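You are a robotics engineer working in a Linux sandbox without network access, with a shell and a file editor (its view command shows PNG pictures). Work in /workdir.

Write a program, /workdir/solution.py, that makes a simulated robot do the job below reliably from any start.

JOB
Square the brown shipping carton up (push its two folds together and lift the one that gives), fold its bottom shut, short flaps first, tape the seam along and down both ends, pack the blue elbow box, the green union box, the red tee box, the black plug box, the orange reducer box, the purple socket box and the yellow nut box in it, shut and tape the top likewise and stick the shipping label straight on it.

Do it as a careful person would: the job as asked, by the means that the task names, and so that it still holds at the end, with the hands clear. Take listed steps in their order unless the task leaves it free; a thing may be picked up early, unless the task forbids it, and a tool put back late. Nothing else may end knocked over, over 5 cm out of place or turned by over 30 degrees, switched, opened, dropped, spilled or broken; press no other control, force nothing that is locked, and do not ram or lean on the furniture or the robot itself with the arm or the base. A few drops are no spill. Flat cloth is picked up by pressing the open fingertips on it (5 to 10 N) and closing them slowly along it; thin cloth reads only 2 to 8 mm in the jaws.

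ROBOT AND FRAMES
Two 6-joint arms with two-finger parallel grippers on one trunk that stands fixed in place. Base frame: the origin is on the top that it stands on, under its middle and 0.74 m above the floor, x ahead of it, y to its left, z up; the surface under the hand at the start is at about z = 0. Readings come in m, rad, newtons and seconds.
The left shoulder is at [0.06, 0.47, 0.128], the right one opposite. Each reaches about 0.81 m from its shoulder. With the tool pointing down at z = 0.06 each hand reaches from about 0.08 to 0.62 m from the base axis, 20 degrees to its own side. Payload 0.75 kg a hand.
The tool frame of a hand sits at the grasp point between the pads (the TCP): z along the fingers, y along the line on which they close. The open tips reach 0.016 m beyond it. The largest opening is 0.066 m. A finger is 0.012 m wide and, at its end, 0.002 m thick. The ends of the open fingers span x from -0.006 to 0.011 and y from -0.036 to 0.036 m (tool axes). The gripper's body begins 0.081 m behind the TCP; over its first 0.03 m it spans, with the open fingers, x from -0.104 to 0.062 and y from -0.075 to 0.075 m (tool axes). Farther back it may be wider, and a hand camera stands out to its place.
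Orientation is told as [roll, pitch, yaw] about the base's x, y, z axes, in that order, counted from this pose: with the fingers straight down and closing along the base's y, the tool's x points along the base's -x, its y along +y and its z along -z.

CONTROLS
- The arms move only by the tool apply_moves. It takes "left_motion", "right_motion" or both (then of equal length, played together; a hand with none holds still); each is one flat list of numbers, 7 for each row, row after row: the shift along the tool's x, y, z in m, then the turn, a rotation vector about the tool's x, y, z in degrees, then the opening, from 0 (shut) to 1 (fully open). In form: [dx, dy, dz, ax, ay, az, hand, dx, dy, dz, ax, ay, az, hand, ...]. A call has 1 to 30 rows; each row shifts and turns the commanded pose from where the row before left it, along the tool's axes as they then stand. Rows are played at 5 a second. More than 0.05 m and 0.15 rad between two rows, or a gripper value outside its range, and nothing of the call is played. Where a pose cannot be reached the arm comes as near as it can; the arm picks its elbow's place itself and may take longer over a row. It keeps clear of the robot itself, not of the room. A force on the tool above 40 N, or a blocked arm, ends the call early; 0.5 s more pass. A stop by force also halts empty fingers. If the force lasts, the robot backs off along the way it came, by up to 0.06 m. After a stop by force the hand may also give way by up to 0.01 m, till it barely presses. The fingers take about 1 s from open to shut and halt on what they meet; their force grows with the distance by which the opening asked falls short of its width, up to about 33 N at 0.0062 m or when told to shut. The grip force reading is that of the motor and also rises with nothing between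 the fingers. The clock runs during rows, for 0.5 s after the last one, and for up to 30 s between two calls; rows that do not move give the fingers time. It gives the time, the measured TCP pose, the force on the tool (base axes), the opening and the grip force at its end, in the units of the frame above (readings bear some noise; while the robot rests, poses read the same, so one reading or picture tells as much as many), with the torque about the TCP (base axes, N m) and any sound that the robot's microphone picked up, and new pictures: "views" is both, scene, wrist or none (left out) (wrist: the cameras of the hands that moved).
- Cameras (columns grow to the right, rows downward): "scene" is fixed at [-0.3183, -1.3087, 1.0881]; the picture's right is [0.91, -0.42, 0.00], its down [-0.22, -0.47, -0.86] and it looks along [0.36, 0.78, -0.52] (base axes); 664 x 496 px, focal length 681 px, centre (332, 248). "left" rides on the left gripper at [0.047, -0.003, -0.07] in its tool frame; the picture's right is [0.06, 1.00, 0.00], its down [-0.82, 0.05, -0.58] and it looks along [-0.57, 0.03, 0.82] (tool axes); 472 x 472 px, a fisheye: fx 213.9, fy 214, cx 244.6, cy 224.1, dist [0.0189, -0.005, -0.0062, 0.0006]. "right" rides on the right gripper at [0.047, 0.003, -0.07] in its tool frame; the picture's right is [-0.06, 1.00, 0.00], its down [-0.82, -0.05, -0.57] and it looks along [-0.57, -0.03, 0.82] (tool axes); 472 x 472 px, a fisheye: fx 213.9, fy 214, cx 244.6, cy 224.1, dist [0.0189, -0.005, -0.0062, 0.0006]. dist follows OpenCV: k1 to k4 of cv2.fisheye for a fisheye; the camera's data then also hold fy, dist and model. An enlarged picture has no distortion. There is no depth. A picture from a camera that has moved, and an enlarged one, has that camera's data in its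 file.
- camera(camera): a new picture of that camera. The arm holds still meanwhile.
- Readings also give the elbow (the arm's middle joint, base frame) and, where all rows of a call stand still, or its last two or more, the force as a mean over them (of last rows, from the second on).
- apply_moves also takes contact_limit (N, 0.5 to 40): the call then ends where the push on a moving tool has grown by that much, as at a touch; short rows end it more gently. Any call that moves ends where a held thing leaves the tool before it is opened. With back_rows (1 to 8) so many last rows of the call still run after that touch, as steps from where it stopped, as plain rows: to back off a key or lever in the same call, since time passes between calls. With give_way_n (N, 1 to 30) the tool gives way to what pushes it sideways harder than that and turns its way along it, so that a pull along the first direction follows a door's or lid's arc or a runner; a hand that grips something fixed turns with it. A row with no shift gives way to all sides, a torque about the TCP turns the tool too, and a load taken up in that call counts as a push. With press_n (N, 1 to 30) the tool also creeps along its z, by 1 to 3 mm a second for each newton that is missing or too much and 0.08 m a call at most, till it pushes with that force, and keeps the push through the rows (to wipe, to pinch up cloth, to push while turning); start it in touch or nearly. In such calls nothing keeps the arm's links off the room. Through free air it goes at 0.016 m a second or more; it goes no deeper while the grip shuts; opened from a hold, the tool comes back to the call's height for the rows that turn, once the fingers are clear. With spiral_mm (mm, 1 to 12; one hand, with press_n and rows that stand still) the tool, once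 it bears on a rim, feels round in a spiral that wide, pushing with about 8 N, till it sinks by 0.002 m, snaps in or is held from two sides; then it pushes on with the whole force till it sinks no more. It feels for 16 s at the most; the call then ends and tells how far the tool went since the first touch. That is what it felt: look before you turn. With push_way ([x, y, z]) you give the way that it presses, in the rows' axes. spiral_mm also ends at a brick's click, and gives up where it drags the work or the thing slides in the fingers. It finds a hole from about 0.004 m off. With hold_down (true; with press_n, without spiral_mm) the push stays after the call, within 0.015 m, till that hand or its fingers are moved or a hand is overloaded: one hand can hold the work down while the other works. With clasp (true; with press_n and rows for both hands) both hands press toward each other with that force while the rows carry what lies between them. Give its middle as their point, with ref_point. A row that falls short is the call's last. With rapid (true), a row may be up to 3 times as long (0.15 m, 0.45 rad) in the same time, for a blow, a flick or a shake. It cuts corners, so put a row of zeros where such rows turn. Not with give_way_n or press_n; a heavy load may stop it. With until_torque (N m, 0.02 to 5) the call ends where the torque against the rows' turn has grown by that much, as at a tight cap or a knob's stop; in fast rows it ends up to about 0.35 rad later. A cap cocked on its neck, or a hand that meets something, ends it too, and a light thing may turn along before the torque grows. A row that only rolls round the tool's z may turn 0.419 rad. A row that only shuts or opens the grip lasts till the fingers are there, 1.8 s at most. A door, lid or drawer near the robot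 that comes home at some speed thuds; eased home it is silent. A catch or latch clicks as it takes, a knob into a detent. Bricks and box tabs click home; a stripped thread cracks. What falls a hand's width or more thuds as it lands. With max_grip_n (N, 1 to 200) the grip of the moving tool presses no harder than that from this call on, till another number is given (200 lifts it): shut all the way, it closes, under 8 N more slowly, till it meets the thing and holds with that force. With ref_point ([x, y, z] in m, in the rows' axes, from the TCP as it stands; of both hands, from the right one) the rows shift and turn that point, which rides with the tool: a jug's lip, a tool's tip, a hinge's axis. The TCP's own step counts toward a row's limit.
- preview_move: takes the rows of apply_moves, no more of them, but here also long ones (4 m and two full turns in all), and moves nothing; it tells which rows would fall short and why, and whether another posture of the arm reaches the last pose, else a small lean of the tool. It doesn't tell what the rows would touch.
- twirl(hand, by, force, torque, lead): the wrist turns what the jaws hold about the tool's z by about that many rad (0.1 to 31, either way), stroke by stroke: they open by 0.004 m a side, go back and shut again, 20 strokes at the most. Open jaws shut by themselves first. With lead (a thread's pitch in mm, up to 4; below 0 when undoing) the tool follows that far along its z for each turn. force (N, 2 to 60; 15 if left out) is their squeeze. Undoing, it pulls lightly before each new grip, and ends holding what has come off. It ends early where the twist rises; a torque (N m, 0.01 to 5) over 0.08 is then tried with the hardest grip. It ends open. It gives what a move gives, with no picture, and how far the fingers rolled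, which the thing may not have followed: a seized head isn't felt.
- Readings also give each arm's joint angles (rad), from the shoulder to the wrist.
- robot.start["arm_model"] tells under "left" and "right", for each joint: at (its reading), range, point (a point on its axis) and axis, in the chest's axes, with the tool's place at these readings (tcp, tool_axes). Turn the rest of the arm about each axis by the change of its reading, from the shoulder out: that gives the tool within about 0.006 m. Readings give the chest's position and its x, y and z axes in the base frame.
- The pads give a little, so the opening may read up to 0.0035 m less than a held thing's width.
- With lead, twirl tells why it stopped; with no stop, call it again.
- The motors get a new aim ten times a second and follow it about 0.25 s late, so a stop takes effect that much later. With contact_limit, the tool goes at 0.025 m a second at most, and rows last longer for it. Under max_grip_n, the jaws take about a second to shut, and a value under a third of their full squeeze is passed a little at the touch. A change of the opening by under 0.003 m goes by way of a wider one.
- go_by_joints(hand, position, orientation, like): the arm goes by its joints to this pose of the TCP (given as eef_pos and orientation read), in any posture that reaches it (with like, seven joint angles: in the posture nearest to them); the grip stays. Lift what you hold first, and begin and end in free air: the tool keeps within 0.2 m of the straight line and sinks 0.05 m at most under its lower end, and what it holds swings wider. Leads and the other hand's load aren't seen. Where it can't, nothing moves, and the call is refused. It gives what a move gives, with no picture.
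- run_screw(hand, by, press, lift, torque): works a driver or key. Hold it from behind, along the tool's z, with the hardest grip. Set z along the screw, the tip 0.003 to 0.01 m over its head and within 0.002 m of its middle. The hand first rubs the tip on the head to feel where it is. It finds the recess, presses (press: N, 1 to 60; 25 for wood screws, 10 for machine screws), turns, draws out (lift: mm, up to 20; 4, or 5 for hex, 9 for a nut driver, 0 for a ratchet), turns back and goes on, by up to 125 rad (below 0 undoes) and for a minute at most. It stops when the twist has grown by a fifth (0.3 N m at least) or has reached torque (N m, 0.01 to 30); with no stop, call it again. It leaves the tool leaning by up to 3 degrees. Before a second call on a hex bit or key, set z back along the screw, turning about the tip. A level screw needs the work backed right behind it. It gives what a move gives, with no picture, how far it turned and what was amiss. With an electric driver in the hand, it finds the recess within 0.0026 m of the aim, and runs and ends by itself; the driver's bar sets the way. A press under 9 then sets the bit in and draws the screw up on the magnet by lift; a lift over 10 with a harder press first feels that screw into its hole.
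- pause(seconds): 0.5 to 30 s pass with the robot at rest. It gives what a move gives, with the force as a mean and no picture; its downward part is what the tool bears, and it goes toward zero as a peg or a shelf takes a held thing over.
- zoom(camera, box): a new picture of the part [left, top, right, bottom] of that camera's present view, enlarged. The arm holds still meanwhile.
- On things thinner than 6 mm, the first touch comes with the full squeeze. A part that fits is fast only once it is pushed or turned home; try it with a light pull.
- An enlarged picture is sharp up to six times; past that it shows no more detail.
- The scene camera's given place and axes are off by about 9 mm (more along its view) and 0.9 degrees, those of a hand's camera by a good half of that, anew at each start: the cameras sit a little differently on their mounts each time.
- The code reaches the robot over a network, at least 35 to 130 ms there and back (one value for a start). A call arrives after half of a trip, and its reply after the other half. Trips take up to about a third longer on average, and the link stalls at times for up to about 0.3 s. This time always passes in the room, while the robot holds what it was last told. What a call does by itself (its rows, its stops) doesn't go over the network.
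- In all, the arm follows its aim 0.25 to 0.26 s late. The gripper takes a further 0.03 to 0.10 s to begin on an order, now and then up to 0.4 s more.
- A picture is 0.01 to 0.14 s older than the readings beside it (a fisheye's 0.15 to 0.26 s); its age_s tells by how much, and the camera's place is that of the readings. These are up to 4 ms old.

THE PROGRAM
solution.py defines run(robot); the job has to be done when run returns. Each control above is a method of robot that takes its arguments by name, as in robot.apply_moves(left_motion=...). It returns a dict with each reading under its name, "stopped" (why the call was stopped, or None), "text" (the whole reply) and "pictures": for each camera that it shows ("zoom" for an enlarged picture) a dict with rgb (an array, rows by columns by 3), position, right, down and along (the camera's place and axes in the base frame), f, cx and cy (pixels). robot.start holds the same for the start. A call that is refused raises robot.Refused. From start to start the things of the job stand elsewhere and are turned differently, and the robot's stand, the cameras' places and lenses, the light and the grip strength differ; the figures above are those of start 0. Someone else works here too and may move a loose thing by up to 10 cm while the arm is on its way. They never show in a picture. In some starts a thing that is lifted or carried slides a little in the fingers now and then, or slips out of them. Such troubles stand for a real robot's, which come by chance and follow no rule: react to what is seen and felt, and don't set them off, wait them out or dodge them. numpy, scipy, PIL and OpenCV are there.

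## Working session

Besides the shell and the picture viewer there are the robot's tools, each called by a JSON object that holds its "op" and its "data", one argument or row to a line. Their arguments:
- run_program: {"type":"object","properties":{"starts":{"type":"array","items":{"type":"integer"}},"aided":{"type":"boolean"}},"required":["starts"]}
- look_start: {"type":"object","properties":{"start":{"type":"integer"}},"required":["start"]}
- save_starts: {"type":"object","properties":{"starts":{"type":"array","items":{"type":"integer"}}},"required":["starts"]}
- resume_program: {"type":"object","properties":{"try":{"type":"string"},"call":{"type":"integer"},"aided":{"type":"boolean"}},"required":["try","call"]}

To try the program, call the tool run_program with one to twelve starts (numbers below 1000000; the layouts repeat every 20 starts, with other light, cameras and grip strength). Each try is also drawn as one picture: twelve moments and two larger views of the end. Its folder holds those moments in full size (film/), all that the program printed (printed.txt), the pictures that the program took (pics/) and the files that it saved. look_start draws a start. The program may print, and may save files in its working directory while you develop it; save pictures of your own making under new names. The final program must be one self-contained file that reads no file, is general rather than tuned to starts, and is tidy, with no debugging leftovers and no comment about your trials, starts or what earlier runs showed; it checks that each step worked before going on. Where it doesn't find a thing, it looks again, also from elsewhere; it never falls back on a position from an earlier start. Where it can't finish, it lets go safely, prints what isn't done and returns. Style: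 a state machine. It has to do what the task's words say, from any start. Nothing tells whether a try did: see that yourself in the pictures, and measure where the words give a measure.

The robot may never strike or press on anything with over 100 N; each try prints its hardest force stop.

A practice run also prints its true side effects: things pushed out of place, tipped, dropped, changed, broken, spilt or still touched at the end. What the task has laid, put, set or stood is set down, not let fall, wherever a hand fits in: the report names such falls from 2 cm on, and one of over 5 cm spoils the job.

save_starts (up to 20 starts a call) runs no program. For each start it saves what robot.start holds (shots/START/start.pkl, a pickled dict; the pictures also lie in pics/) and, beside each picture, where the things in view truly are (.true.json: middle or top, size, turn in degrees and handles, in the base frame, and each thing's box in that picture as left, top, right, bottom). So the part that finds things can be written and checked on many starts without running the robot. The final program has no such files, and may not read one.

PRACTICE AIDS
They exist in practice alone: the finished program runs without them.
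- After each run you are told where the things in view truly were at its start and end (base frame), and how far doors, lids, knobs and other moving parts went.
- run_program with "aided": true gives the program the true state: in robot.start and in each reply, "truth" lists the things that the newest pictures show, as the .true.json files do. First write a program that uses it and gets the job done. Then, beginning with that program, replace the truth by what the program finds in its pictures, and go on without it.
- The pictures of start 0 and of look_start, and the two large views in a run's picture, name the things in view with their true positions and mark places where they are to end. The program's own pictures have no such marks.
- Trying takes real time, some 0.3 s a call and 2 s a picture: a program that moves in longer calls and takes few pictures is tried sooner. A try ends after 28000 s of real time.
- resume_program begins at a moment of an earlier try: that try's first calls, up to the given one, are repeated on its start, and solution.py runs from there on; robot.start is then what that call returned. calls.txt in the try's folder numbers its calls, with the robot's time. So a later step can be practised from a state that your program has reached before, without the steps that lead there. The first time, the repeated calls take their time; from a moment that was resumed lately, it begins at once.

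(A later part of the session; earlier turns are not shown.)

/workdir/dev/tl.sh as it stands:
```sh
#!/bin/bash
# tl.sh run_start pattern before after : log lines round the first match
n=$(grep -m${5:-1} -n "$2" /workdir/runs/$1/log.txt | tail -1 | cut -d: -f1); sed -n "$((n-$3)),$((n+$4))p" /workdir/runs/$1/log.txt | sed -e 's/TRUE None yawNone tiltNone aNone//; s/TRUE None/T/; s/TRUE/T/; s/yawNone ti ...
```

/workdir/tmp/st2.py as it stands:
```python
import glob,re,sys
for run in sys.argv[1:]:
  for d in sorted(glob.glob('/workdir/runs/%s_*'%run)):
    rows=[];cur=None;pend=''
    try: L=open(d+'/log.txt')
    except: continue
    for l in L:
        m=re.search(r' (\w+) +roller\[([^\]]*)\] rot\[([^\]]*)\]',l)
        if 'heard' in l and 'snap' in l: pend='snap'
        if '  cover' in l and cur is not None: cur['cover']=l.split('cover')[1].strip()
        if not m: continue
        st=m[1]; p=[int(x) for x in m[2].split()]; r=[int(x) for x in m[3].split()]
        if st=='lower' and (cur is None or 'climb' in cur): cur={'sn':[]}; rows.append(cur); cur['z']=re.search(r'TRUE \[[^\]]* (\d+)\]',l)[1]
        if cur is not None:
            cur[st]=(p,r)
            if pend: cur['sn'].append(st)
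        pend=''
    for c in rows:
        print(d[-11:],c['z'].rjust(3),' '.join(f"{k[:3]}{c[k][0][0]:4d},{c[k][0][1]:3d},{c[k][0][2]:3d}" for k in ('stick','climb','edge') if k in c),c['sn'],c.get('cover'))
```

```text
truly, at the start (base frame, m): brown shipping carton middle [0.316, 0.112, 0.002], turned -82.0 degrees; blue elbow box middle [0.144, 0.215, 0.018], turned -134.0 degrees; brown shipping carton inside top [0.272, 0.105, 0.079], turned -82.0 degrees; green union box middle [0.438, 0.267, 0.018], turned -160.0 degrees; red tee box middle [0.499, 0.354, 0.018], turned 154.0 degrees; black plug box middle [0.404, 0.491, 0.018], turned 49.0 degrees; orange reducer box middle [0.1, 0.298, 0.018], turned -158.0 degrees; purple socket box middle [0.275, 0.377, 0.018], turned 20.0 degrees; yellow nut box middle [0.305, 0.284, 0.018], turned -18.0 degrees; shipping label middle [0.214, -0.229, 0.075], turned -85.0 degrees; red tape gun middle [0.377, -0.402, 0.029], turned 4.0 degrees; label feeder middle [0.24, -0.227, 0.038], turned -85.0 degrees; orange t-shirt middle [0.23, -0.793, 0.026]; brown shipping carton left top flap middle [0.396, 0.158, 0.008], turned to 0.0 degrees (shut 90.0, open 0.0); brown shipping carton left wall middle [0.312, 0.146, 0.008], turned to 2.0 degrees (shut 90.0, open 0.0); brown shipping carton left bottom flap middle [0.228, 0.135, 0.008], turned to 0.0 degrees (shut 90.0, open 0.0)
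truly, at the end (base frame, m): brown shipping carton middle [0.371, 0.008, 0.059], turned -51.0 degrees; blue elbow box middle [0.268, -0.038, 0.027], turned 38.0 degrees; brown shipping carton inside top [0.313, -0.039, 0.011], turned -51.0 degrees; green union box middle [0.317, 0.001, 0.029], turned -140.0 degrees; red tee box middle [0.302, -0.088, 0.026], turned -140.0 degrees; black plug box middle [0.351, -0.048, 0.028], turned -141.0 degrees; orange reducer box middle [0.154, 0.112, 0.018], turned 30.0 degrees; purple socket box middle [0.336, 0.379, 0.018], turned 91.0 degrees; yellow nut box middle [0.41, 0.351, 0.018], turned 60.0 degrees; shipping label middle [0.214, -0.229, 0.075], turned -85.0 degrees; red tape gun middle [0.378, -0.4, 0.029], turned 23.0 degrees; label feeder middle [0.24, -0.227, 0.038], turned -85.0 degrees; brown shipping carton right top flap middle [0.381, -0.131, 0.141], turned to 0.0 degrees (shut 90.0, open 0.0); brown shipping carton back top flap middle [0.232, -0.111, 0.129], turned to -43.7 degrees (shut 90.0, open 0.0); brown shipping carton right wall middle [0.383, -0.129, 0.056], turned to 87.8 degrees (shut 90.0, open 0.0); brown shipping carton back wall middle [0.255, -0.092, 0.052], turned to 92.2 degrees (shut 90.0, open 0.0)
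truly, parts that move: brown shipping carton left top flap turns from 90 (shut) to 0 (open) degrees: 0 at the start, 0 to 0 on the way, 0 at the end; brown shipping carton left wall turns from 90 (shut) to 0 (open) degrees: 2 at the start, 2 to 135 on the way, 87.8 at the end; brown shipping carton left bottom flap turns from 90 (shut) to 0 (open) degrees: 0 at the start, 0 to 96.1 on the way, 89.6 at the end; brown shipping carton front top flap turns from 90 (shut) to 0 (open) degrees: 0 at the start, -92.5 to 0.9 on the way, -53.2 at the end; brown shipping carton front bottom flap turns from 90 (shut) to 0 (open) degrees: 0 at the start, -5.3 to 90.3 on the way, 87.4 at the end; brown shipping carton back wall turns from 90 (shut) to 0 (open) degrees: 178 at the start, 45 to 178 on the way, 92.2 at the end; brown shipping carton back top flap turns from 90 (shut) to 0 (open) degrees: 0 at the start, -77.1 to 0.5 on the way, -43.7 at the end; brown shipping carton right wall turns from 90 (shut) to 0 (open) degrees: 2 at the start, 2 to 135 on the way, 87.8 at the end
tape: the left hand jammed at 'hold'
tape: the left hand jammed at 'hold'
pack: the left hand jammed at 'down'
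pack: the left hand jammed at 'down'
pack: the left hand jammed at 'down'
pack: the left hand jammed at 'down'
pack: the left hand jammed at 'down'
Not done: pack the boxes, fold the top, tape the top, stick the label on straight and flat

start 68: the program ran to its end; ended at 1163 s after 645 calls; force stops 0; side effects: none; picture: runs/094_start68/film.png
truly, at the start (base frame, m): brown shipping carton middle [0.359, 0.103, 0.002], turned -95.0 degrees; blue elbow box middle [0.235, 0.339, 0.018], turned 86.0 degrees; brown shipping carton inside top [0.315, 0.107, 0.079], turned -95.0 degrees; green union box middle [0.453, 0.286, 0.018], turned -178.0 degrees; red tee box middle [0.574, 0.31, 0.018], turned 158.0 degrees; black plug box middle [0.256, 0.484, 0.018], turned 179.0 degrees; orange reducer box middle [0.102, 0.188, 0.018], turned -174.0 degrees; purple socket box middle [0.365, 0.495, 0.018], turned 124.0 degrees; yellow nut box middle [0.337, 0.311, 0.018], turned -133.0 degrees; shipping label middle [0.272, -0.227, 0.075], turned -84.0 degrees; red tape gun middle [0.476, -0.427, 0.029], turned -9.0 degrees; label feeder middle [0.298, -0.224, 0.038], turned -84.0 degrees; orange t-shirt middle [0.23, -0.793, 0.026]; brown shipping carton left bottom flap middle [0.278, 0.146, 0.008], turned to 0.0 degrees (shut 90.0, open 0.0); brown shipping carton left wall middle [0.362, 0.138, 0.008], turned to 2.0 degrees (shut 90.0, open 0.0); brown shipping carton right top flap middle [0.427, -0.089, 0.004], turned to -0.0 degrees (shut 90.0, open 0.0)
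truly, at the end (base frame, m): brown shipping carton middle [0.379, 0.046, 0.052], turned -43.0 degrees; shipping label middle [0.317, -0.04, 0.105], turned 48.0 degrees; red tape gun middle [0.477, -0.432, 0.029], turned -14.0 degrees; label feeder middle [0.298, -0.224, 0.038], turned -84.0 degrees; brown shipping carton right top flap middle [0.383, -0.063, 0.099], turned to 90.0 degrees (shut 90.0, open 0.0); brown shipping carton right wall middle [0.412, -0.088, 0.052], turned to 87.6 degrees (shut 90.0, open 0.0); brown shipping carton back wall middle [0.28, -0.071, 0.052], turned to 92.4 degrees (shut 90.0, open 0.0); brown shipping carton back top flap middle [0.305, -0.043, 0.103], turned to 90.3 degrees (shut 90.0, open 0.0); brown shipping carton left top flap middle [0.276, 0.039, 0.099], turned to 90.0 degrees (shut 90.0, open 0.0); brown shipping carton left wall middle [0.247, 0.063, 0.052], turned to 87.6 degrees (shut 90.0, open 0.0); brown shipping carton front top flap middle [0.353, 0.018, 0.103], turned to 90.2 degrees (shut 90.0, open 0.0); brown shipping carton back bottom flap middle [0.305, -0.043, 0.002], turned to 90.0 degrees (shut 90.0, open 0.0)
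truly, parts that move: brown shipping carton left bottom flap turns from 90 (shut) to 0 (open) degrees: 0 at the start, 0 to 98.5 on the way, 89.7 at the end; brown shipping carton left wall turns from 90 (shut) to 0 (open) degrees: 2 at the start, 2 to 135 on the way, 87.6 at the end; brown shipping carton right top flap turns from 90 (shut) to 0 (open) degrees: -0 at the start, -0 to 99.4 on the way, 90 at the end; brown shipping carton left top flap turns from 90 (shut) to 0 (open) degrees: 0 at the start, 0 to 99.9 on the way, 90 at the end; brown shipping carton front bottom flap turns from 90 (shut) to 0 (open) degrees: 0 at the start, -2.8 to 90.3 on the way, 90 at the end; brown shipping carton front top flap turns from 90 (shut) to 0 (open) degrees: 0 at the start, -84.8 to 90.3 on the way, 90.2 at the end; brown shipping carton back wall turns from 90 (shut) to 0 (open) degrees: 178 at the start, 45 to 178 on the way, 92.4 at the end; brown shipping carton back bottom flap turns from 90 (shut) to 0 (open) degrees: 0 at the start, -2.4 to 90.3 on the way, 90 at the end
pack: the orange slipped out of the fingers
The carton is packed, sealed and labelled.

start 70: the program ran to its end; ended at 1062 s after 592 calls; force stops 0; side effects: none; picture: runs/094_start70/film.png
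truly, at the start (base frame, m): brown shipping carton middle [0.381, 0.106, 0.002], turned -90.0 degrees; blue elbow box middle [0.335, 0.287, 0.018], turned -140.0 degrees; brown shipping carton inside top [0.336, 0.106, 0.079], turned -90.0 degrees; green union box middle [0.29, 0.414, 0.018], turned -81.0 degrees; red tee box middle [0.549, 0.378, 0.018], turned -123.0 degrees; black plug box middle [0.473, 0.454, 0.018], turned -174.0 degrees; orange reducer box middle [0.16, 0.297, 0.018], turned 15.0 degrees; purple socket box middle [0.225, 0.388, 0.018], turned 87.0 degrees; yellow nut box middle [0.174, 0.169, 0.018], turned -85.0 degrees; shipping label middle [0.243, -0.218, 0.075], turned -113.0 degrees; red tape gun middle [0.361, -0.424, 0.029], turned 5.0 degrees; label feeder middle [0.267, -0.228, 0.038], turned -113.0 degrees; brown shipping carton left wall middle [0.381, 0.141, 0.008], turned to 2.0 degrees (shut 90.0, open 0.0); brown shipping carton left top flap middle [0.466, 0.141, 0.008], turned to 0.0 degrees (shut 90.0, open 0.0); brown shipping carton left bottom flap middle [0.296, 0.142, 0.008], turned to 0.0 degrees (shut 90.0, open 0.0); orange t-shirt middle [0.23, -0.793, 0.026]
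truly, at the end (base frame, m): brown shipping carton middle [0.386, 0.029, 0.052], turned -48.0 degrees; shipping label middle [0.358, -0.012, 0.105], turned 42.0 degrees; red tape gun middle [0.358, -0.424, 0.029], turned 25.0 degrees; label feeder middle [0.267, -0.228, 0.038], turned -113.0 degrees; brown shipping carton right wall middle [0.405, -0.108, 0.052], turned to 87.6 degrees (shut 90.0, open 0.0); brown shipping carton right top flap middle [0.379, -0.081, 0.099], turned to 89.8 degrees (shut 90.0, open 0.0); brown shipping carton back top flap middle [0.304, -0.053, 0.103], turned to 89.9 degrees (shut 90.0, open 0.0); brown shipping carton back wall middle [0.276, -0.078, 0.052], turned to 92.4 degrees (shut 90.0, open 0.0); brown shipping carton left wall middle [0.257, 0.059, 0.052], turned to 87.6 degrees (shut 90.0, open 0.0); brown shipping carton left top flap middle [0.283, 0.031, 0.099], turned to 89.8 degrees (shut 90.0, open 0.0); carton leaflet middle [0.613, 0.097, 0.133], turned -86.0 degrees; brown shipping carton front top flap middle [0.358, 0.003, 0.103], turned to 90.1 degrees (shut 90.0, open 0.0); brown shipping carton back bottom flap middle [0.304, -0.052, 0.002], turned to 90.0 degrees (shut 90.0, open 0.0); orange t-shirt middle [0.23, -0.793, 0.026]
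truly, parts that move: brown shipping carton left wall turns from 90 (shut) to 0 (open) degrees: 2 at the start, 2 to 135 on the way, 87.6 at the end; brown shipping carton left top flap turns from 90 (shut) to 0 (open) degrees: 0 at the start, 0 to 96.1 on the way, 89.8 at the end; brown shipping carton left bottom flap turns from 90 (shut) to 0 (open) degrees: 0 at the start, 0 to 101.1 on the way, 89.7 at the end; brown shipping carton front bottom flap turns from 90 (shut) to 0 (open) degrees: 0 at the start, -2.3 to 90.3 on the way, 90 at the end; brown shipping carton front top flap turns from 90 (shut) to 0 (open) degrees: 0 at the start, -79.5 to 90.3 on the way, 90.1 at the end; brown shipping carton back wall turns from 90 (shut) to 0 (open) degrees: 178 at the start, 45 to 178 on the way, 92.4 at the end; brown shipping carton back top flap turns from 90 (shut) to 0 (open) degrees: 0 at the start, -89.6 to 90.3 on the way, 89.9 at the end; brown shipping carton right wall turns from 90 (shut) to 0 (open) degrees: 2 at the start, 2 to 135 on the way, 87.6 at the end
The carton is packed, sealed and labelled.

start 71: the program ran to its end; ended at 1167 s after 628 calls; force stops 0; side effects: none; picture: runs/094_start71/film.png
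truly, at the start (base frame, m): brown shipping carton middle [0.348, 0.082, 0.002], turned -84.0 degrees; blue elbow box middle [0.357, 0.284, 0.018], turned -81.0 degrees; brown shipping carton inside top [0.303, 0.077, 0.079], turned -84.0 degrees; green union box middle [0.266, 0.449, 0.018], turned -173.0 degrees; red tee box middle [0.135, 0.048, 0.018], turned 167.0 degrees; black plug box middle [0.233, 0.343, 0.018], turned 175.0 degrees; orange reducer box middle [0.547, 0.213, 0.018], turned -9.0 degrees; purple socket box middle [0.142, 0.165, 0.018], turned 52.0 degrees; yellow nut box middle [0.454, 0.305, 0.018], turned 163.0 degrees; shipping label middle [0.373, -0.276, 0.075], turned -101.0 degrees; brown shipping carton back bottom flap middle [0.275, -0.077, 0.011], turned to 0.0 degrees (shut 90.0, open 0.0); brown shipping carton back wall middle [0.363, -0.068, 0.011], turned to 178.0 degrees (shut 90.0, open 0.0); brown shipping carton front bottom flap middle [0.259, 0.073, 0.002], turned to 0.0 degrees (shut 90.0, open 0.0); brown shipping carton left bottom flap middle [0.26, 0.108, 0.008], turned to 0.0 degrees (shut 90.0, open 0.0); brown shipping carton left wall middle [0.344, 0.117, 0.008], turned to 2.0 degrees (shut 90.0, open 0.0); brown shipping carton back top flap middle [0.451, -0.059, 0.011], turned to 0.0 degrees (shut 90.0, open 0.0)
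truly, at the end (base frame, m): brown shipping carton middle [0.397, 0.004, 0.054], turned -52.0 degrees; shipping label middle [0.32, -0.07, 0.105], turned 38.0 degrees; red tape gun middle [0.456, -0.491, 0.029], turned 9.0 degrees; label feeder middle [0.398, -0.281, 0.038], turned -101.0 degrees; brown shipping carton right wall middle [0.407, -0.134, 0.053], turned to 87.7 degrees (shut 90.0, open 0.0); brown shipping carton right top flap middle [0.382, -0.105, 0.1], turned to 90.0 degrees (shut 90.0, open 0.0); brown shipping carton back top flap middle [0.309, -0.072, 0.103], turned to 90.3 degrees (shut 90.0, open 0.0); brown shipping carton back wall middle [0.279, -0.095, 0.052], turned to 92.3 degrees (shut 90.0, open 0.0); brown shipping carton front top flap middle [0.366, -0.02, 0.104], turned to 90.2 degrees (shut 90.0, open 0.0); brown shipping carton back bottom flap middle [0.31, -0.071, 0.002], turned to 89.4 degrees (shut 90.0, open 0.0); brown shipping carton left wall middle [0.269, 0.042, 0.053], turned to 87.7 degrees (shut 90.0, open 0.0); brown shipping carton left top flap middle [0.294, 0.013, 0.1], turned to 90.0 degrees (shut 90.0, open 0.0)
truly, parts that move: brown shipping carton back bottom flap turns from 90 (shut) to 0 (open) degrees: 0 at the start, -3 to 90.3 on the way, 89.4 at the end; brown shipping carton back wall turns from 90 (shut) to 0 (open) degrees: 178 at the start, 45 to 178 on the way, 92.3 at the end; brown shipping carton front bottom flap turns from 90 (shut) to 0 (open) degrees: 0 at the start, -3.4 to 90.3 on the way, 89.3 at the end; brown shipping carton left bottom flap turns from 90 (shut) to 0 (open) degrees: 0 at the start, 0 to 103.1 on the way, 89.6 at the end; brown shipping carton left wall turns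 from 90 (shut) to 0 (open) degrees: 2 at the start, 2 to 135 on the way, 87.7 at the end; brown shipping carton back top flap turns from 90 (shut) to 0 (open) degrees: 0 at the start, -90.7 to 90.3 on the way, 90.3 at the end; brown shipping carton left top flap turns from 90 (shut) to 0 (open) degrees: 0 at the start, 0 to 102.5 on the way, 90 at the end; brown shipping carton front top flap turns from 90 (shut) to 0 (open) degrees: 0 at the start, -79.8 to 90.3 on the way, 90.2 at the end
The carton is packed, sealed and labelled.

start 72: the program ran to its end; ended at 2123 s after 1168 calls; force stops 1, the hardest at 40 N; side effects: none; picture: runs/094_start72/film.png
truly, at the start (base frame, m): brown shipping carton middle [0.364, 0.108, 0.002], turned -90.0 degrees; blue elbow box middle [0.27, 0.538, 0.018], turned -24.0 degrees; brown shipping carton inside top [0.319, 0.108, 0.079], turned -90.0 degrees; green union box middle [0.251, 0.298, 0.018], turned -36.0 degrees; red tee box middle [0.488, 0.435, 0.018], turned -62.0 degrees; black plug box middle [0.423, 0.347, 0.018], turned -146.0 degrees; orange reducer box middle [0.14, 0.148, 0.018], turned -14.0 degrees; purple socket box middle [0.256, 0.4, 0.018], turned 43.0 degrees; yellow nut box middle [0.599, 0.293, 0.018], turned 71.0 degrees; shipping label middle [0.307, -0.234, 0.075], turned -88.0 degrees; brown shipping carton back bottom flap middle [0.276, -0.042, 0.011], turned to 0.0 degrees (shut 90.0, open 0.0); brown shipping carton back wall middle [0.365, -0.042, 0.011], turned to 178.0 degrees (shut 90.0, open 0.0); brown shipping carton front bottom flap middle [0.275, 0.108, 0.002], turned to 0.0 degrees (shut 90.0, open 0.0); brown shipping carton left bottom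 flap middle [0.279, 0.143, 0.008], turned to 0.0 degrees (shut 90.0, open 0.0); brown shipping carton back top flap middle [0.454, -0.041, 0.011], turned to 0.0 degrees (shut 90.0, open 0.0); brown shipping carton left wall middle [0.364, 0.143, 0.008], turned to 2.0 degrees (shut 90.0, open 0.0)
truly, at the end (base frame, m): brown shipping carton middle [0.377, 0.045, 0.052], turned -41.0 degrees; brown shipping carton inside top [0.326, -0.013, 0.008], turned -41.0 degrees; shipping label middle [0.309, -0.043, 0.105], turned 49.0 degrees; red tape gun middle [0.321, -0.407, 0.029], turned 29.0 degrees; label feeder middle [0.333, -0.233, 0.038], turned -88.0 degrees; brown shipping carton right top flap middle [0.383, -0.065, 0.099], turned to 89.9 degrees (shut 90.0, open 0.0); brown shipping carton right wall middle [0.412, -0.089, 0.052], turned to 87.7 degrees (shut 90.0, open 0.0); brown shipping carton back wall middle [0.28, -0.075, 0.052], turned to 92.3 degrees (shut 90.0, open 0.0); brown shipping carton back top flap middle [0.305, -0.046, 0.103], turned to 90.2 degrees (shut 90.0, open 0.0); brown shipping carton left top flap middle [0.274, 0.035, 0.099], turned to 89.9 degrees (shut 90.0, open 0.0); brown shipping carton left wall middle [0.244, 0.059, 0.052], turned to 87.7 degrees (shut 90.0, open 0.0); brown shipping carton front top flap middle [0.352, 0.016, 0.103], turned to 90.2 degrees (shut 90.0, open 0.0); orange t-shirt middle [0.23, -0.793, 0.026]
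truly, parts that move: brown shipping carton back bottom flap turns from 90 (shut) to 0 (open) degrees: 0 at the start, -2.8 to 90.3 on the way, 90 at the end; brown shipping carton back wall turns from 90 (shut) to 0 (open) degrees: 178 at the start, 45 to 178 on the way, 92.3 at the end; brown shipping carton front bottom flap turns from 90 (shut) to 0 (open) degrees: 0 at the start, -3.6 to 90.3 on the way, 90 at the end; brown shipping carton left bottom flap turns from 90 (shut) to 0 (open) degrees: 0 at the start, 0 to 102.1 on the way, 89.7 at the end; brown shipping carton back top flap turns from 90 (shut) to 0 (open) degrees: 0 at the start, -84.7 to 90.3 on the way, 90.2 at the end; brown shipping carton left wall turns from 90 (shut) to 0 (open) degrees: 2 at the start, 2 to 135 on the way, 87.7 at the end; brown shipping carton left top flap turns from 90 (shut) to 0 (open) degrees: 0 at the start, 0 to 97.9 on the way, 89.9 at the end; brown shipping carton front top flap turns from 90 (shut) to 0 (open) degrees: 0 at the start, -86.7 to 90.3 on the way, 90.2 at the end
check_tape: the tape has gaps
check_tape: the tape has gaps
fold: a move was stopped: stopped in row 4 (left hand): the force on the tool passed its limit at 40 N (the readings are from after the stop); the commanded pose is now the measured one
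pack: the purple box was missed
check_tape: the tape has gaps
check_tape: the tape has gaps
Not done: tape the bottom, tape the top

start 73: the program ran to its end; ended at 1279 s after 749 calls; force stops 0; side effects: none; picture: runs/094_start73/film.png
truly, at the start (base frame, m): brown shipping carton middle [0.344, 0.11, 0.002], turned -91.0 degrees; blue elbow box middle [0.252, 0.266, 0.018], turned -86.0 degrees; brown shipping carton inside top [0.3, 0.111, 0.079], turned -91.0 degrees; green union box middle [0.127, 0.174, 0.018], turned 174.0 degrees; red tee box middle [0.342, 0.282, 0.018], turned -146.0 degrees; black plug box middle [0.469, 0.388, 0.018], turned 122.0 degrees; orange reducer box middle [0.432, 0.49, 0.018], turned 107.0 degrees; purple socket box middle [0.259, 0.375, 0.018], turned -158.0 degrees; yellow nut box middle [0.245, 0.461, 0.018], turned -63.0 degrees; shipping label middle [0.225, -0.235, 0.075], turned -81.0 degrees; brown shipping carton back bottom flap middle [0.254, -0.039, 0.011], turned to 0.0 degrees (shut 90.0, open 0.0); brown shipping carton back wall middle [0.342, -0.04, 0.011], turned to 178.0 degrees (shut 90.0, open 0.0); brown shipping carton front bottom flap middle [0.255, 0.111, 0.002], turned to 0.0 degrees (shut 90.0, open 0.0); brown shipping carton back top flap middle [0.431, -0.041, 0.011], turned to 0.0 degrees (shut 90.0, open 0.0); brown shipping carton left bottom flap middle [0.26, 0.146, 0.008], turned to 0.0 degrees (shut 90.0, open 0.0); brown shipping carton right top flap middle [0.427, -0.076, 0.004], turned to -0.0 degrees (shut 90.0, open 0.0)
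truly, at the end (base frame, m): brown shipping carton middle [0.392, 0.023, 0.052], turned -46.0 degrees; shipping label middle [0.362, -0.019, 0.105], turned 44.0 degrees; red tape gun middle [0.513, -0.315, 0.029], turned -18.0 degrees; label feeder middle [0.251, -0.231, 0.038], turned -81.0 degrees; brown shipping carton right wall middle [0.414, -0.112, 0.052], turned to 88.6 degrees (shut 90.0, open 0.0); brown shipping carton right top flap middle [0.388, -0.085, 0.099], turned to 89.7 degrees (shut 90.0, open 0.0); brown shipping carton back top flap middle [0.31, -0.059, 0.103], turned to 89.8 degrees (shut 90.0, open 0.0); brown shipping carton back wall middle [0.283, -0.086, 0.052], turned to 91.4 degrees (shut 90.0, open 0.0); brown shipping carton left wall middle [0.26, 0.049, 0.052], turned to 88.6 degrees (shut 90.0, open 0.0); brown shipping carton left top flap middle [0.287, 0.022, 0.099], turned to 89.7 degrees (shut 90.0, open 0.0); carton leaflet middle [0.619, 0.099, 0.133], turned -89.0 degrees; brown shipping carton front top flap middle [0.364, -0.003, 0.103], turned to 90.0 degrees (shut 90.0, open 0.0); orange t-shirt middle [0.23, -0.793, 0.026]
truly, parts that move: brown shipping carton back bottom flap turns from 90 (shut) to 0 (open) degrees: 0 at the start, -5.3 to 90.3 on the way, 90 at the end; brown shipping carton back wall turns from 90 (shut) to 0 (open) degrees: 178 at the start, 45 to 178 on the way, 91.4 at the end; brown shipping carton front bottom flap turns from 90 (shut) to 0 (open) degrees: 0 at the start, -6.8 to 90.3 on the way, 90 at the end; brown shipping carton back top flap turns from 90 (shut) to 0 (open) degrees: 0 at the start, -82.8 to 90.3 on the way, 89.8 at the end; brown shipping carton left bottom flap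 turns from 90 (shut) to 0 (open) degrees: 0 at the start, 0 to 95.9 on the way, 89.7 at the end; brown shipping carton right top flap turns from 90 (shut) to 0 (open) degrees: -0 at the start, -0 to 98 on the way, 89.7 at the end; brown shipping carton left wall turns from 90 (shut) to 0 (open) degrees: 2 at the start, 2 to 135 on the way, 88.6 at the end; brown shipping carton left top flap turns from 90 (shut) to 0 (open) degrees: 0 at the start, 0 to 96 on the way, 89.7 at the end
square: the right arm has no way to do this
tape: the left hand jammed at 'hold'
pack: the left arm has no way to do this
The carton is packed, sealed and labelled.

start 74: the program ran to its end; ended at 1437 s after 780 calls; force stops 0; side effects: none; picture: runs/094_start74/film.png
truly, at the start (base frame, m): blue elbow box middle [0.161, 0.129, 0.018], turned -179.0 degrees; brown shipping carton inside top [0.287, 0.117, 0.079], turned -102.0 degrees; green union box middle [0.256, 0.29, 0.018], turned 177.0 degrees; red tee box middle [0.39, 0.277, 0.018], turned -81.0 degrees; black plug box middle [0.586, 0.236, 0.018], turned -11.0 degrees; orange reducer box middle [0.268, 0.365, 0.018], turned -14.0 degrees; purple socket box middle [0.3, 0.467, 0.018], turned 109.0 degrees; yellow nut box middle [0.385, 0.37, 0.018], turned 141.0 degrees; shipping label middle [0.343, -0.231, 0.075], turned -89.0 degrees; red tape gun middle [0.343, -0.409, 0.029], turned 3.0 degrees; label feeder middle [0.369, -0.231, 0.038], turned -89.0 degrees; brown shipping carton left bottom flap middle [0.255, 0.16, 0.008], turned to 0.0 degrees (shut 90.0, open 0.0); brown shipping carton left wall middle [0.338, 0.142, 0.008], turned to 2.0 degrees (shut 90.0, open 0.0);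 brown shipping carton front bottom flap middle [0.244, 0.127, 0.002], turned to 0.0 degrees (shut 90.0, open 0.0); brown shipping carton left top flap middle [0.421, 0.125, 0.008], turned to 0.0 degrees (shut 90.0, open 0.0); orange t-shirt middle [0.23, -0.793, 0.026]
truly, at the end (base frame, m): brown shipping carton middle [0.387, 0.057, 0.052], turned -42.0 degrees; shipping label middle [0.326, -0.027, 0.105], turned 49.0 degrees; red tape gun middle [0.347, -0.412, 0.029], turned 24.0 degrees; label feeder middle [0.369, -0.231, 0.038], turned -89.0 degrees; brown shipping carton right wall middle [0.42, -0.075, 0.052], turned to 90.0 degrees (shut 90.0, open 0.0); brown shipping carton right top flap middle [0.391, -0.049, 0.099], turned to 90.0 degrees (shut 90.0, open 0.0); brown shipping carton left top flap middle [0.281, 0.049, 0.099], turned to 90.0 degrees (shut 90.0, open 0.0); brown shipping carton left wall middle [0.253, 0.074, 0.052], turned to 90.0 degrees (shut 90.0, open 0.0); brown shipping carton back wall middle [0.285, -0.057, 0.052], turned to 90.0 degrees (shut 90.0, open 0.0); brown shipping carton back top flap middle [0.31, -0.029, 0.103], turned to 90.3 degrees (shut 90.0, open 0.0); brown shipping carton front top flap middle [0.362, 0.029, 0.103], turned to 90.2 degrees (shut 90.0, open 0.0); orange t-shirt middle [0.23, -0.793, 0.026]
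truly, parts that move: brown shipping carton left bottom flap turns from 90 (shut) to 0 (open) degrees: 0 at the start, 0 to 100.8 on the way, 89.7 at the end; brown shipping carton left wall turns from 90 (shut) to 0 (open) degrees: 2 at the start, 2 to 135 on the way, 90 at the end; brown shipping carton front bottom flap turns from 90 (shut) to 0 (open) degrees: 0 at the start, -3.2 to 90.3 on the way, 90 at the end; brown shipping carton left top flap turns from 90 (shut) to 0 (open) degrees: 0 at the start, 0 to 98.7 on the way, 90 at the end; brown shipping carton front top flap turns from 90 (shut) to 0 (open) degrees: 0 at the start, -85.4 to 90.3 on the way, 90.2 at the end; brown shipping carton back wall turns from 90 (shut) to 0 (open) degrees: 178 at the start, 45 to 178 on the way, 90 at the end; brown shipping carton back bottom flap turns from 90 (shut) to 0 (open) degrees: 0 at the start, -2.8 to 90.3 on the way, 90 at the end; brown shipping carton right bottom flap turns from 90 (shut) to 0 (open) degrees: -0 at the start, -0 to 97.7 on the way, 89.7 at the end
tape: the right arm has no way to do this
pack: the blue slipped out of the fingers
tape: the right arm has no way to do this
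The carton is packed, sealed and labelled.

start 76: the program ran to its end; ended at 1394 s after 727 calls; force stops 1, the hardest at 40 N; side effects: none; picture: runs/094_start76/film.png
truly, at the start (base frame, m): brown shipping carton middle [0.372, 0.179, 0.002], turned -106.0 degrees; blue elbow box middle [0.272, 0.39, 0.018], turned 101.0 degrees; brown shipping carton inside top [0.329, 0.191, 0.079], turned -106.0 degrees; green union box middle [0.149, 0.271, 0.018], turned 16.0 degrees; red tee box middle [0.318, 0.492, 0.018], turned 108.0 degrees; black plug box middle [0.507, 0.354, 0.018], turned -144.0 degrees; orange reducer box middle [0.393, 0.34, 0.018], turned 177.0 degrees; purple socket box middle [0.221, 0.511, 0.018], turned -158.0 degrees; yellow nut box middle [0.403, 0.455, 0.018], turned -96.0 degrees; shipping label middle [0.285, -0.166, 0.075], turned -96.0 degrees; red tape gun middle [0.327, -0.381, 0.029], turned 15.0 degrees; label feeder middle [0.311, -0.169, 0.038], turned -96.0 degrees; orange t-shirt middle [0.23, -0.743, 0.026]; brown shipping carton left bottom flap middle [0.3, 0.236, 0.008], turned to 0.0 degrees (shut 90.0, open 0.0); brown shipping carton left wall middle [0.381, 0.213, 0.008], turned to 2.0 degrees (shut 90.0, open 0.0); brown shipping carton front bottom flap middle [0.286, 0.203, 0.002], turned to 0.0 degrees (shut 90.0, open 0.0)
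truly, at the end (base frame, m): brown shipping carton middle [0.357, 0.103, 0.052], turned -34.0 degrees; shipping label middle [0.307, 0.008, 0.105], turned 55.0 degrees; red tape gun middle [0.33, -0.387, 0.029], turned 30.0 degrees; label feeder middle [0.311, -0.169, 0.038], turned -96.0 degrees; brown shipping carton front top flap middle [0.335, 0.072, 0.103], turned to 90.2 degrees (shut 90.0, open 0.0); brown shipping carton left top flap middle [0.253, 0.081, 0.099], turned to 89.9 degrees (shut 90.0, open 0.0); brown shipping carton left wall middle [0.221, 0.103, 0.052], turned to 90.0 degrees (shut 90.0, open 0.0); orange t-shirt middle [0.23, -0.743, 0.026]; brown shipping carton right wall middle [0.406, -0.023, 0.052], turned to 90.0 degrees (shut 90.0, open 0.0); brown shipping carton right top flap middle [0.375, -0.002, 0.099], turned to 89.9 degrees (shut 90.0, open 0.0); brown shipping carton back top flap middle [0.292, 0.008, 0.103], turned to 90.3 degrees (shut 90.0, open 0.0); brown shipping carton back wall middle [0.27, -0.024, 0.052], turned to 90.0 degrees (shut 90.0, open 0.0)
truly, parts that move: brown shipping carton left bottom flap turns from 90 (shut) to 0 (open) degrees: 0 at the start, 0 to 100.6 on the way, 89.7 at the end; brown shipping carton left wall turns from 90 (shut) to 0 (open) degrees: 2 at the start, 2 to 135 on the way, 90 at the end; brown shipping carton front bottom flap turns from 90 (shut) to 0 (open) degrees: 0 at the start, -8.4 to 90.3 on the way, 90 at the end; brown shipping carton left top flap turns from 90 (shut) to 0 (open) degrees: 0 at the start, -0.1 to 102 on the way, 89.9 at the end; brown shipping carton front top flap turns from 90 (shut) to 0 (open) degrees: 0 at the start, -85.5 to 90.3 on the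 way, 90.2 at the end; brown shipping carton back wall turns from 90 (shut) to 0 (open) degrees: 178 at the start, 45 to 178 on the way, 90 at the end; brown shipping carton back top flap turns from 90 (shut) to 0 (open) degrees: 0 at the start, -84.7 to 90.3 on the way, 90.3 at the end; brown shipping carton right wall turns from 90 (shut) to 0 (open) degrees: 2 at the start, 2 to 135 on the way, 90 at the end
square: a move was stopped: stopped in row 5 (right hand): the force on the tool passed its limit at 40 N (the readings are from after the stop); the commanded pose is now the measured one
square: the right arm has no way to do this
The carton is packed, sealed and labelled.

start 77: the program ran to its end; ended at 1188 s after 654 calls; force stops 0; side effects: none; picture: runs/094_start77/film.png
truly, at the start (base frame, m): brown shipping carton middle [0.337, 0.093, 0.002], turned -91.0 degrees; blue elbow box middle [0.138, 0.169, 0.018], turned -16.0 degrees; brown shipping carton inside top [0.292, 0.094, 0.079], turned -91.0 degrees; green union box middle [0.401, 0.443, 0.018], turned 136.0 degrees; red tee box middle [0.362, 0.284, 0.018], turned 164.0 degrees; black plug box middle [0.452, 0.285, 0.018], turned 142.0 degrees; orange reducer box middle [0.297, 0.434, 0.018], turned -37.0 degrees; purple socket box middle [0.184, 0.367, 0.018], turned 109.0 degrees; yellow nut box middle [0.586, 0.317, 0.018], turned 88.0 degrees; shipping label middle [0.35, -0.241, 0.075], turned -89.0 degrees; brown shipping carton back bottom flap middle [0.245, -0.055, 0.011], turned to 0.0 degrees (shut 90.0, open 0.0); brown shipping carton back wall middle [0.334, -0.057, 0.011], turned to 178.0 degrees (shut 90.0, open 0.0); brown shipping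 carton front bottom flap middle [0.248, 0.095, 0.002], turned to 0.0 degrees (shut 90.0, open 0.0); brown shipping carton right bottom flap middle [0.248, -0.091, 0.004], turned to -0.0 degrees (shut 90.0, open 0.0); brown shipping carton left bottom flap middle [0.253, 0.13, 0.008], turned to 0.0 degrees (shut 90.0, open 0.0); brown shipping carton left wall middle [0.338, 0.128, 0.008], turned to 2.0 degrees (shut 90.0, open 0.0)
truly, at the end (base frame, m): brown shipping carton middle [0.372, 0.032, 0.052], turned -49.0 degrees; shipping label middle [0.347, -0.011, 0.105], turned 41.0 degrees; red tape gun middle [0.35, -0.432, 0.029], turned 26.0 degrees; label feeder middle [0.376, -0.24, 0.038], turned -89.0 degrees; brown shipping carton right wall middle [0.389, -0.105, 0.052], turned to 87.6 degrees (shut 90.0, open 0.0); brown shipping carton right top flap middle [0.363, -0.077, 0.099], turned to 90.0 degrees (shut 90.0, open 0.0); brown shipping carton back top flap middle [0.289, -0.049, 0.103], turned to 90.1 degrees (shut 90.0, open 0.0); brown shipping carton back wall middle [0.26, -0.074, 0.052], turned to 92.4 degrees (shut 90.0, open 0.0); brown shipping carton left top flap middle [0.269, 0.035, 0.099], turned to 89.9 degrees (shut 90.0, open 0.0); brown shipping carton left wall middle [0.242, 0.063, 0.052], turned to 87.6 degrees (shut 90.0, open 0.0); brown shipping carton front top flap middle [0.343, 0.007, 0.103], turned to 90.3 degrees (shut 90.0, open 0.0); orange t-shirt middle [0.23, -0.793, 0.026]
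truly, parts that move: brown shipping carton back bottom flap turns from 90 (shut) to 0 (open) degrees: 0 at the start, -2.1 to 90.3 on the way, 90 at the end; brown shipping carton back wall turns from 90 (shut) to 0 (open) degrees: 178 at the start, 45 to 178 on the way, 92.4 at the end; brown shipping carton front bottom flap turns from 90 (shut) to 0 (open) degrees: 0 at the start, -2.2 to 90.3 on the way, 90 at the end; brown shipping carton right bottom flap turns from 90 (shut) to 0 (open) degrees: -0 at the start, -0 to 95.8 on the way, 89.7 at the end; brown shipping carton left bottom flap turns from 90 (shut) to 0 (open) degrees: 0 at the start, 0 to 98.8 on the way, 89.7 at the end; brown shipping carton left wall turns from 90 (shut) to 0 (open) degrees: 2 at the start, 2 to 135 on the way, 87.6 at the end; brown shipping carton left top flap turns from 90 (shut) to 0 (open) degrees: 0 at the start, 0 to 99.5 on the way, 89.9 at the end; brown shipping carton front top flap turns from 90 (shut) to 0 (open) degrees: 0 at the start, -82.3 to 90.3 on the way, 90.3 at the end
square: the right arm has no way to do this
The carton is packed, sealed and labelled.
```

```bash
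cd /workdir; cp -r src tmp/src_094; python3 tmp/st2.py 094; dev/tl.sh 094_start67 "jammed at 'down'" 45 12 1 | cut -c1-220
```

```text
094_start61 126 sti 126,  5,-41 cli 113, 13, 21 edg  69,  5, 14 ['tear'] [1. 1. 1.]
094_start61  54 sti 125,  4,-41 cli 111, 18, 21 edg  70,  6, 11 ['tear'] [1. 1. 1.]
094_start65 126 sti 127,  6,-40 cli 115, 12, 24 edg  70,  0, 14 ['tear'] [1. 1. 1.]
094_start65  52 sti 127, 14,-39 cli 110, 23, 23 edg  72,  9, 11 ['tear'] [1. 1. 1.]
094_start66 126 sti 128,  1,-44 cli 121, 12, 18 edg  73,  0, 12 ['tear'] [1. 1. 1.]
094_start66  52 sti 128,  7,-40 cli 120, 21, 23 edg  76,  6, 12 ['tear'] [1. 1. 1.]
094_start67 126 sti 128,  2,-43 cli 118, 11, 20 edg  73,  3, 16 ['tear'] [1. 1. 1.]
094_start68 126 sti 127,  4,-43 cli 116, 11, 20 edg  73,  3, 12 ['tear'] [1. 1. 1.]
094_start68  52 sti 127,  0,-43 cli 118, 12, 21 edg  74,  0, 12 ['tear'] [1. 1. 1.]
094_start70 126 sti 129,  1,-42 cli 118,  9, 21 edg  71, -4, 13 ['tear'] [1. 1. 1.]
094_start70  52 sti 126,  3,-41 cli 114, 22, 21 edg  73,  5, 11 ['tear'] [1. 1. 1.]
094_start71 126 sti 127,  2,-44 cli 116, 10, 19 edg  68,  6, 15 ['tear'] [1. 1. 1.]
094_start71  54 sti 127,  2,-42 cli 113, 21, 19 edg  70,  3, 12 ['tear'] [1. 1. 1.]
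094_start72 126 sti 127, 10,-37 cli 107, 18, 26 edg  70, 15, 12 ['along'] [0.52 1.   0.  ]
094_start72 126 sti 127,  7,-36 cli 108, 14, 29 edg  74, 16, 12 ['tear'] [0.95 1.   0.  ]
094_start72 126 sti 126, 10,-38 cli 105, 14, 24 edg  72, 10, 12 ['tear'] [0.95 1.   0.  ]
094_start72  52 sti 127, 14,-35 cli 110, 25, 28 edg  73,  8, 11 ['down'] [1. 1. 0.]
094_start72  52 sti 127,  9,-37 cli 109, 19, 26 edg  72,  8, 11 ['leave'] [1. 1. 0.]
094_start72  52 sti 127,  9,-34 cli 107, 21, 28 edg  70, 21, 13 ['along', 'leave'] [1. 1. 0.]
094_start73 126 sti 127,  3,-43 cli 120, 14, 20 edg  69,  5, 13 ['tear'] [1. 1. 1.]
094_start73  53 sti 126,  3,-46 cli 114, 23, 19 edg  70,  1, 12 ['tear'] [1. 1. 1.]
094_start74 126 sti 126,  9,-43 cli 119, 17, 16 edg  69,  2, 12 ['tear'] [1. 1. 1.]
094_start74  52 sti 127,  7,-44 cli 117, 17, 15 edg  70,  0, 12 ['tear'] [1. 1. 1.]
094_start76 126 sti 127,  7,-42 cli 114, 15, 18 edg  73,  6, 11 ['tear'] [1. 1. 1.]
094_start76  52 sti 126,  3,-43 cli 118, 11, 22 edg  76,  5, 12 ['tear'] [1. 1. 1.]
094_start77 126 sti 128,  2,-43 cli 116,  9, 21 edg  72,  2, 12 ['tear'] [1. 1. 1.]
094_start77  52 sti 127,  4,-40 cli 114, 19, 24 edg  72, 12, 12 ['tear'] [1. 1. 1.]
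#428 t836 ===== pack cpu 40 pics 158 real 1530
#428 t836 go l 0.97 [-1, 0, 0.07] q[-0.3 0.4 1.4 -0. 1.3 0.2]
#432 t841 look ls 0.1s car 24/28 
#433 t843 down l[-2 0 -2] w66 T yaw-51.0 tilt93 a88 bT-44 fT-54
#435 t847 lift l[-2 1 -1] w42 T [311 -38 55] yaw-51.0 tilt93 a88 bT-44 fT-54
#436 t847 look l 0.1s red 57/57[6,4,2] yel 17/26 
#436 t847 go l 0.26 ['red', (0.028, -0.033), 0.01, 5, 6, 1] q[-1.1 0.4 1.1 -0.1 1.1 -1.7]
#439 t851 look ls 0.2s car 249/286 gre 20/31 red 81/82[,4,1,-2] 
#440 t854 above l[0 -2 3] w42 T [311 -38 55] yaw-51.0 tilt93 a88 bT-44
#441 t855 down l[-1 -1 1] w42 T [311 -38 55] yaw-51.0 tilt93 a88
#442 t856 open l[-1 0 -2] w54 T [310 -36 55] yaw-51.0 tilt93 a88
#443 t858 leave l[0 0 2] w54 T [310 -36 55] yaw-51.0 tilt93 a88 bT-44 fT-54
#444 t858 look l 0.6s car 93/128 fee 6/16 blu 9/24 
#444 t858 ===== pack cpu 41 pics 164 real 1572
#444 t858 go l 0.97 [1, 0, 0.07] q[0.1 0.1 2. -0. 1.1 -0.8]
#448 t864 look ls 0.1s 
#449 t867 down l[-4 0 0] w66 T [310 -36 55] yaw-51.0 tilt93 a88 bT-44
#451 t870 lift l[-3 -2 0] w41 T [310 -36 55] yaw-51.0 tilt93 a88 bT-44
#452 t870 look l 0.1s bla 111/111[4,6,1] 
#452 t870 go l 0.35 ['black', (0.028, 0.033), 0.01, 5, 3, 1] q[-1.2 0.4 1. 0.1 1.2 1.2]
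#455 t876 look ls 0.2s car 208/234 blu 21/32 bla 127/144[,4,1,-2] 
#456 t878 above l[0 0 1] w41 T [310 -36 55] yaw-51.0 tilt93 a88 fT-54
#457 t880 down l[-1 0 -2] w41 T [310 -36 56] yaw-51.0 tilt92 a88
#458 t882 open l[0 0 -2] w53 T [310 -36 56] yaw-51.0 tilt92 a88
#459 t884 leave l[-2 -1 3] w54 T [310 -36 55] yaw-51.0 tilt93 a88 bT-44 fT-54
#460 t884 found black [274 -28 62] [40. 0. 0.]
#460 t884 look l 0.8s car 89/98 gun 14/27 fee 7/15 gre 4/19 bla 21/33[-77,11,33] 
#460 t884 ===== pack cpu 43 pics 170 real 1617
#460 t884 go l 0.78 ['orange', [0.01, -0.05, -0.0], 1, 90, 55] q[-1.4 -0. 2.2 0.1 1.6 0.1]
#464 t891 look ls 0.1s 
#465 t893 down l[-2 -1 3] w18 T [310 -36 56] yaw-51.0 tilt93 a88
#466 t895 l[-1 1 3] w18 T yaw-51.0 tilt93 a88
#467 t896 leave l[-1 -2 1] w18 T [310 -36 56] yaw-51.0 tilt93 a88
#467 t896 go l 0.89 q[-1.3 -0.3 1.8 -0. 1.8 -0. ]
#471 t900 look ls 0.1s car 63/83 gun 8/15 fee 2/9 yel 11/16 
#471 t900 ===== pack cpu 43 pics 174 real 1642
#471 t900 go l 0.97 [-1, 0, 0.07] q[-1.4 -0.3 2.4 -0. 1.1 1.4]
#474 t903 look ls 0.1s car 10/15 
#475 t905 down l[-3 -1 0] w66 T yaw-51.0 tilt93 a88
#477 t908 lift l[-1 0 0] w41 T [310 -36 56] yaw-51.0 tilt93 a88
#478 t908 look l 0.0s car 11/11 ora 55/55[3,0,1] 
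#478 t908 go l 0.51 ['orange', (0.028, 0.033), 0.01, 5, 3, 1] q[-1.2 0.4 1.1 0.1 1.2 1.3]
#481 t911 look ls 0.1s car 219/243 bla 28/71[-76,11,33] ora 45/81[,5,2,-1] 
#482 t914 above l[0 -2 13] w41 T [310 -36 55] yaw-51.0 tilt93 a88
#483 t915 down l[4 -1 29] w42 T [313 -34 56] yaw-51.0 tilt89 a88
#483 t915 TROUBLE run < pack_box < do_pack:3353 :: the left hand jammed at 'down'
#483 t915 ===== recover cpu 44 pics 179 real 1671
#484 t917 down l[2 1 -1] w42 T [310 -36 55] yaw-51.0 tilt93 a88 fT-54
#484 t917 ===== pack cpu 44 pics 179 real 1674
#484 t917 go r 0.99 q[1. -0.3 1.9 -0. 1. 0. ]
#490 t930 look rs 1.1s car 236/296 gre 1/10 bla 4/20[-76,12,33] ora 3/11[5,3,1] 
#490 t930 go l 0.15 ['orange', (0.028, 0.033), 0.01, 5, 3, 1] q[-1.2 0.4 1.1 0.1 1.2 1.3]
#494 t938 look ls 0.2s car 242/265 gun 11/20 bla 27/73[-77,12,33] ora 48/80[,4,1,-1] 
#495 t941 above l[3 -2 11] w42 T [310 -36 55] yaw-51.0 tilt93 a88
#496 t942 down l[4 -2 30] w42 T [311 -36 56] yaw-51.0 tilt92 a88
#496 t942 TROUBLE run < pack_box < do_pack:3353 :: the left hand jammed at 'down'
#496 t942 ===== recover cpu 45 pics 183 real 1718
#497 t944 down l[2 1 -2] w42 T [310 -36 55] yaw-51.0 tilt93 a88 fT-54
```

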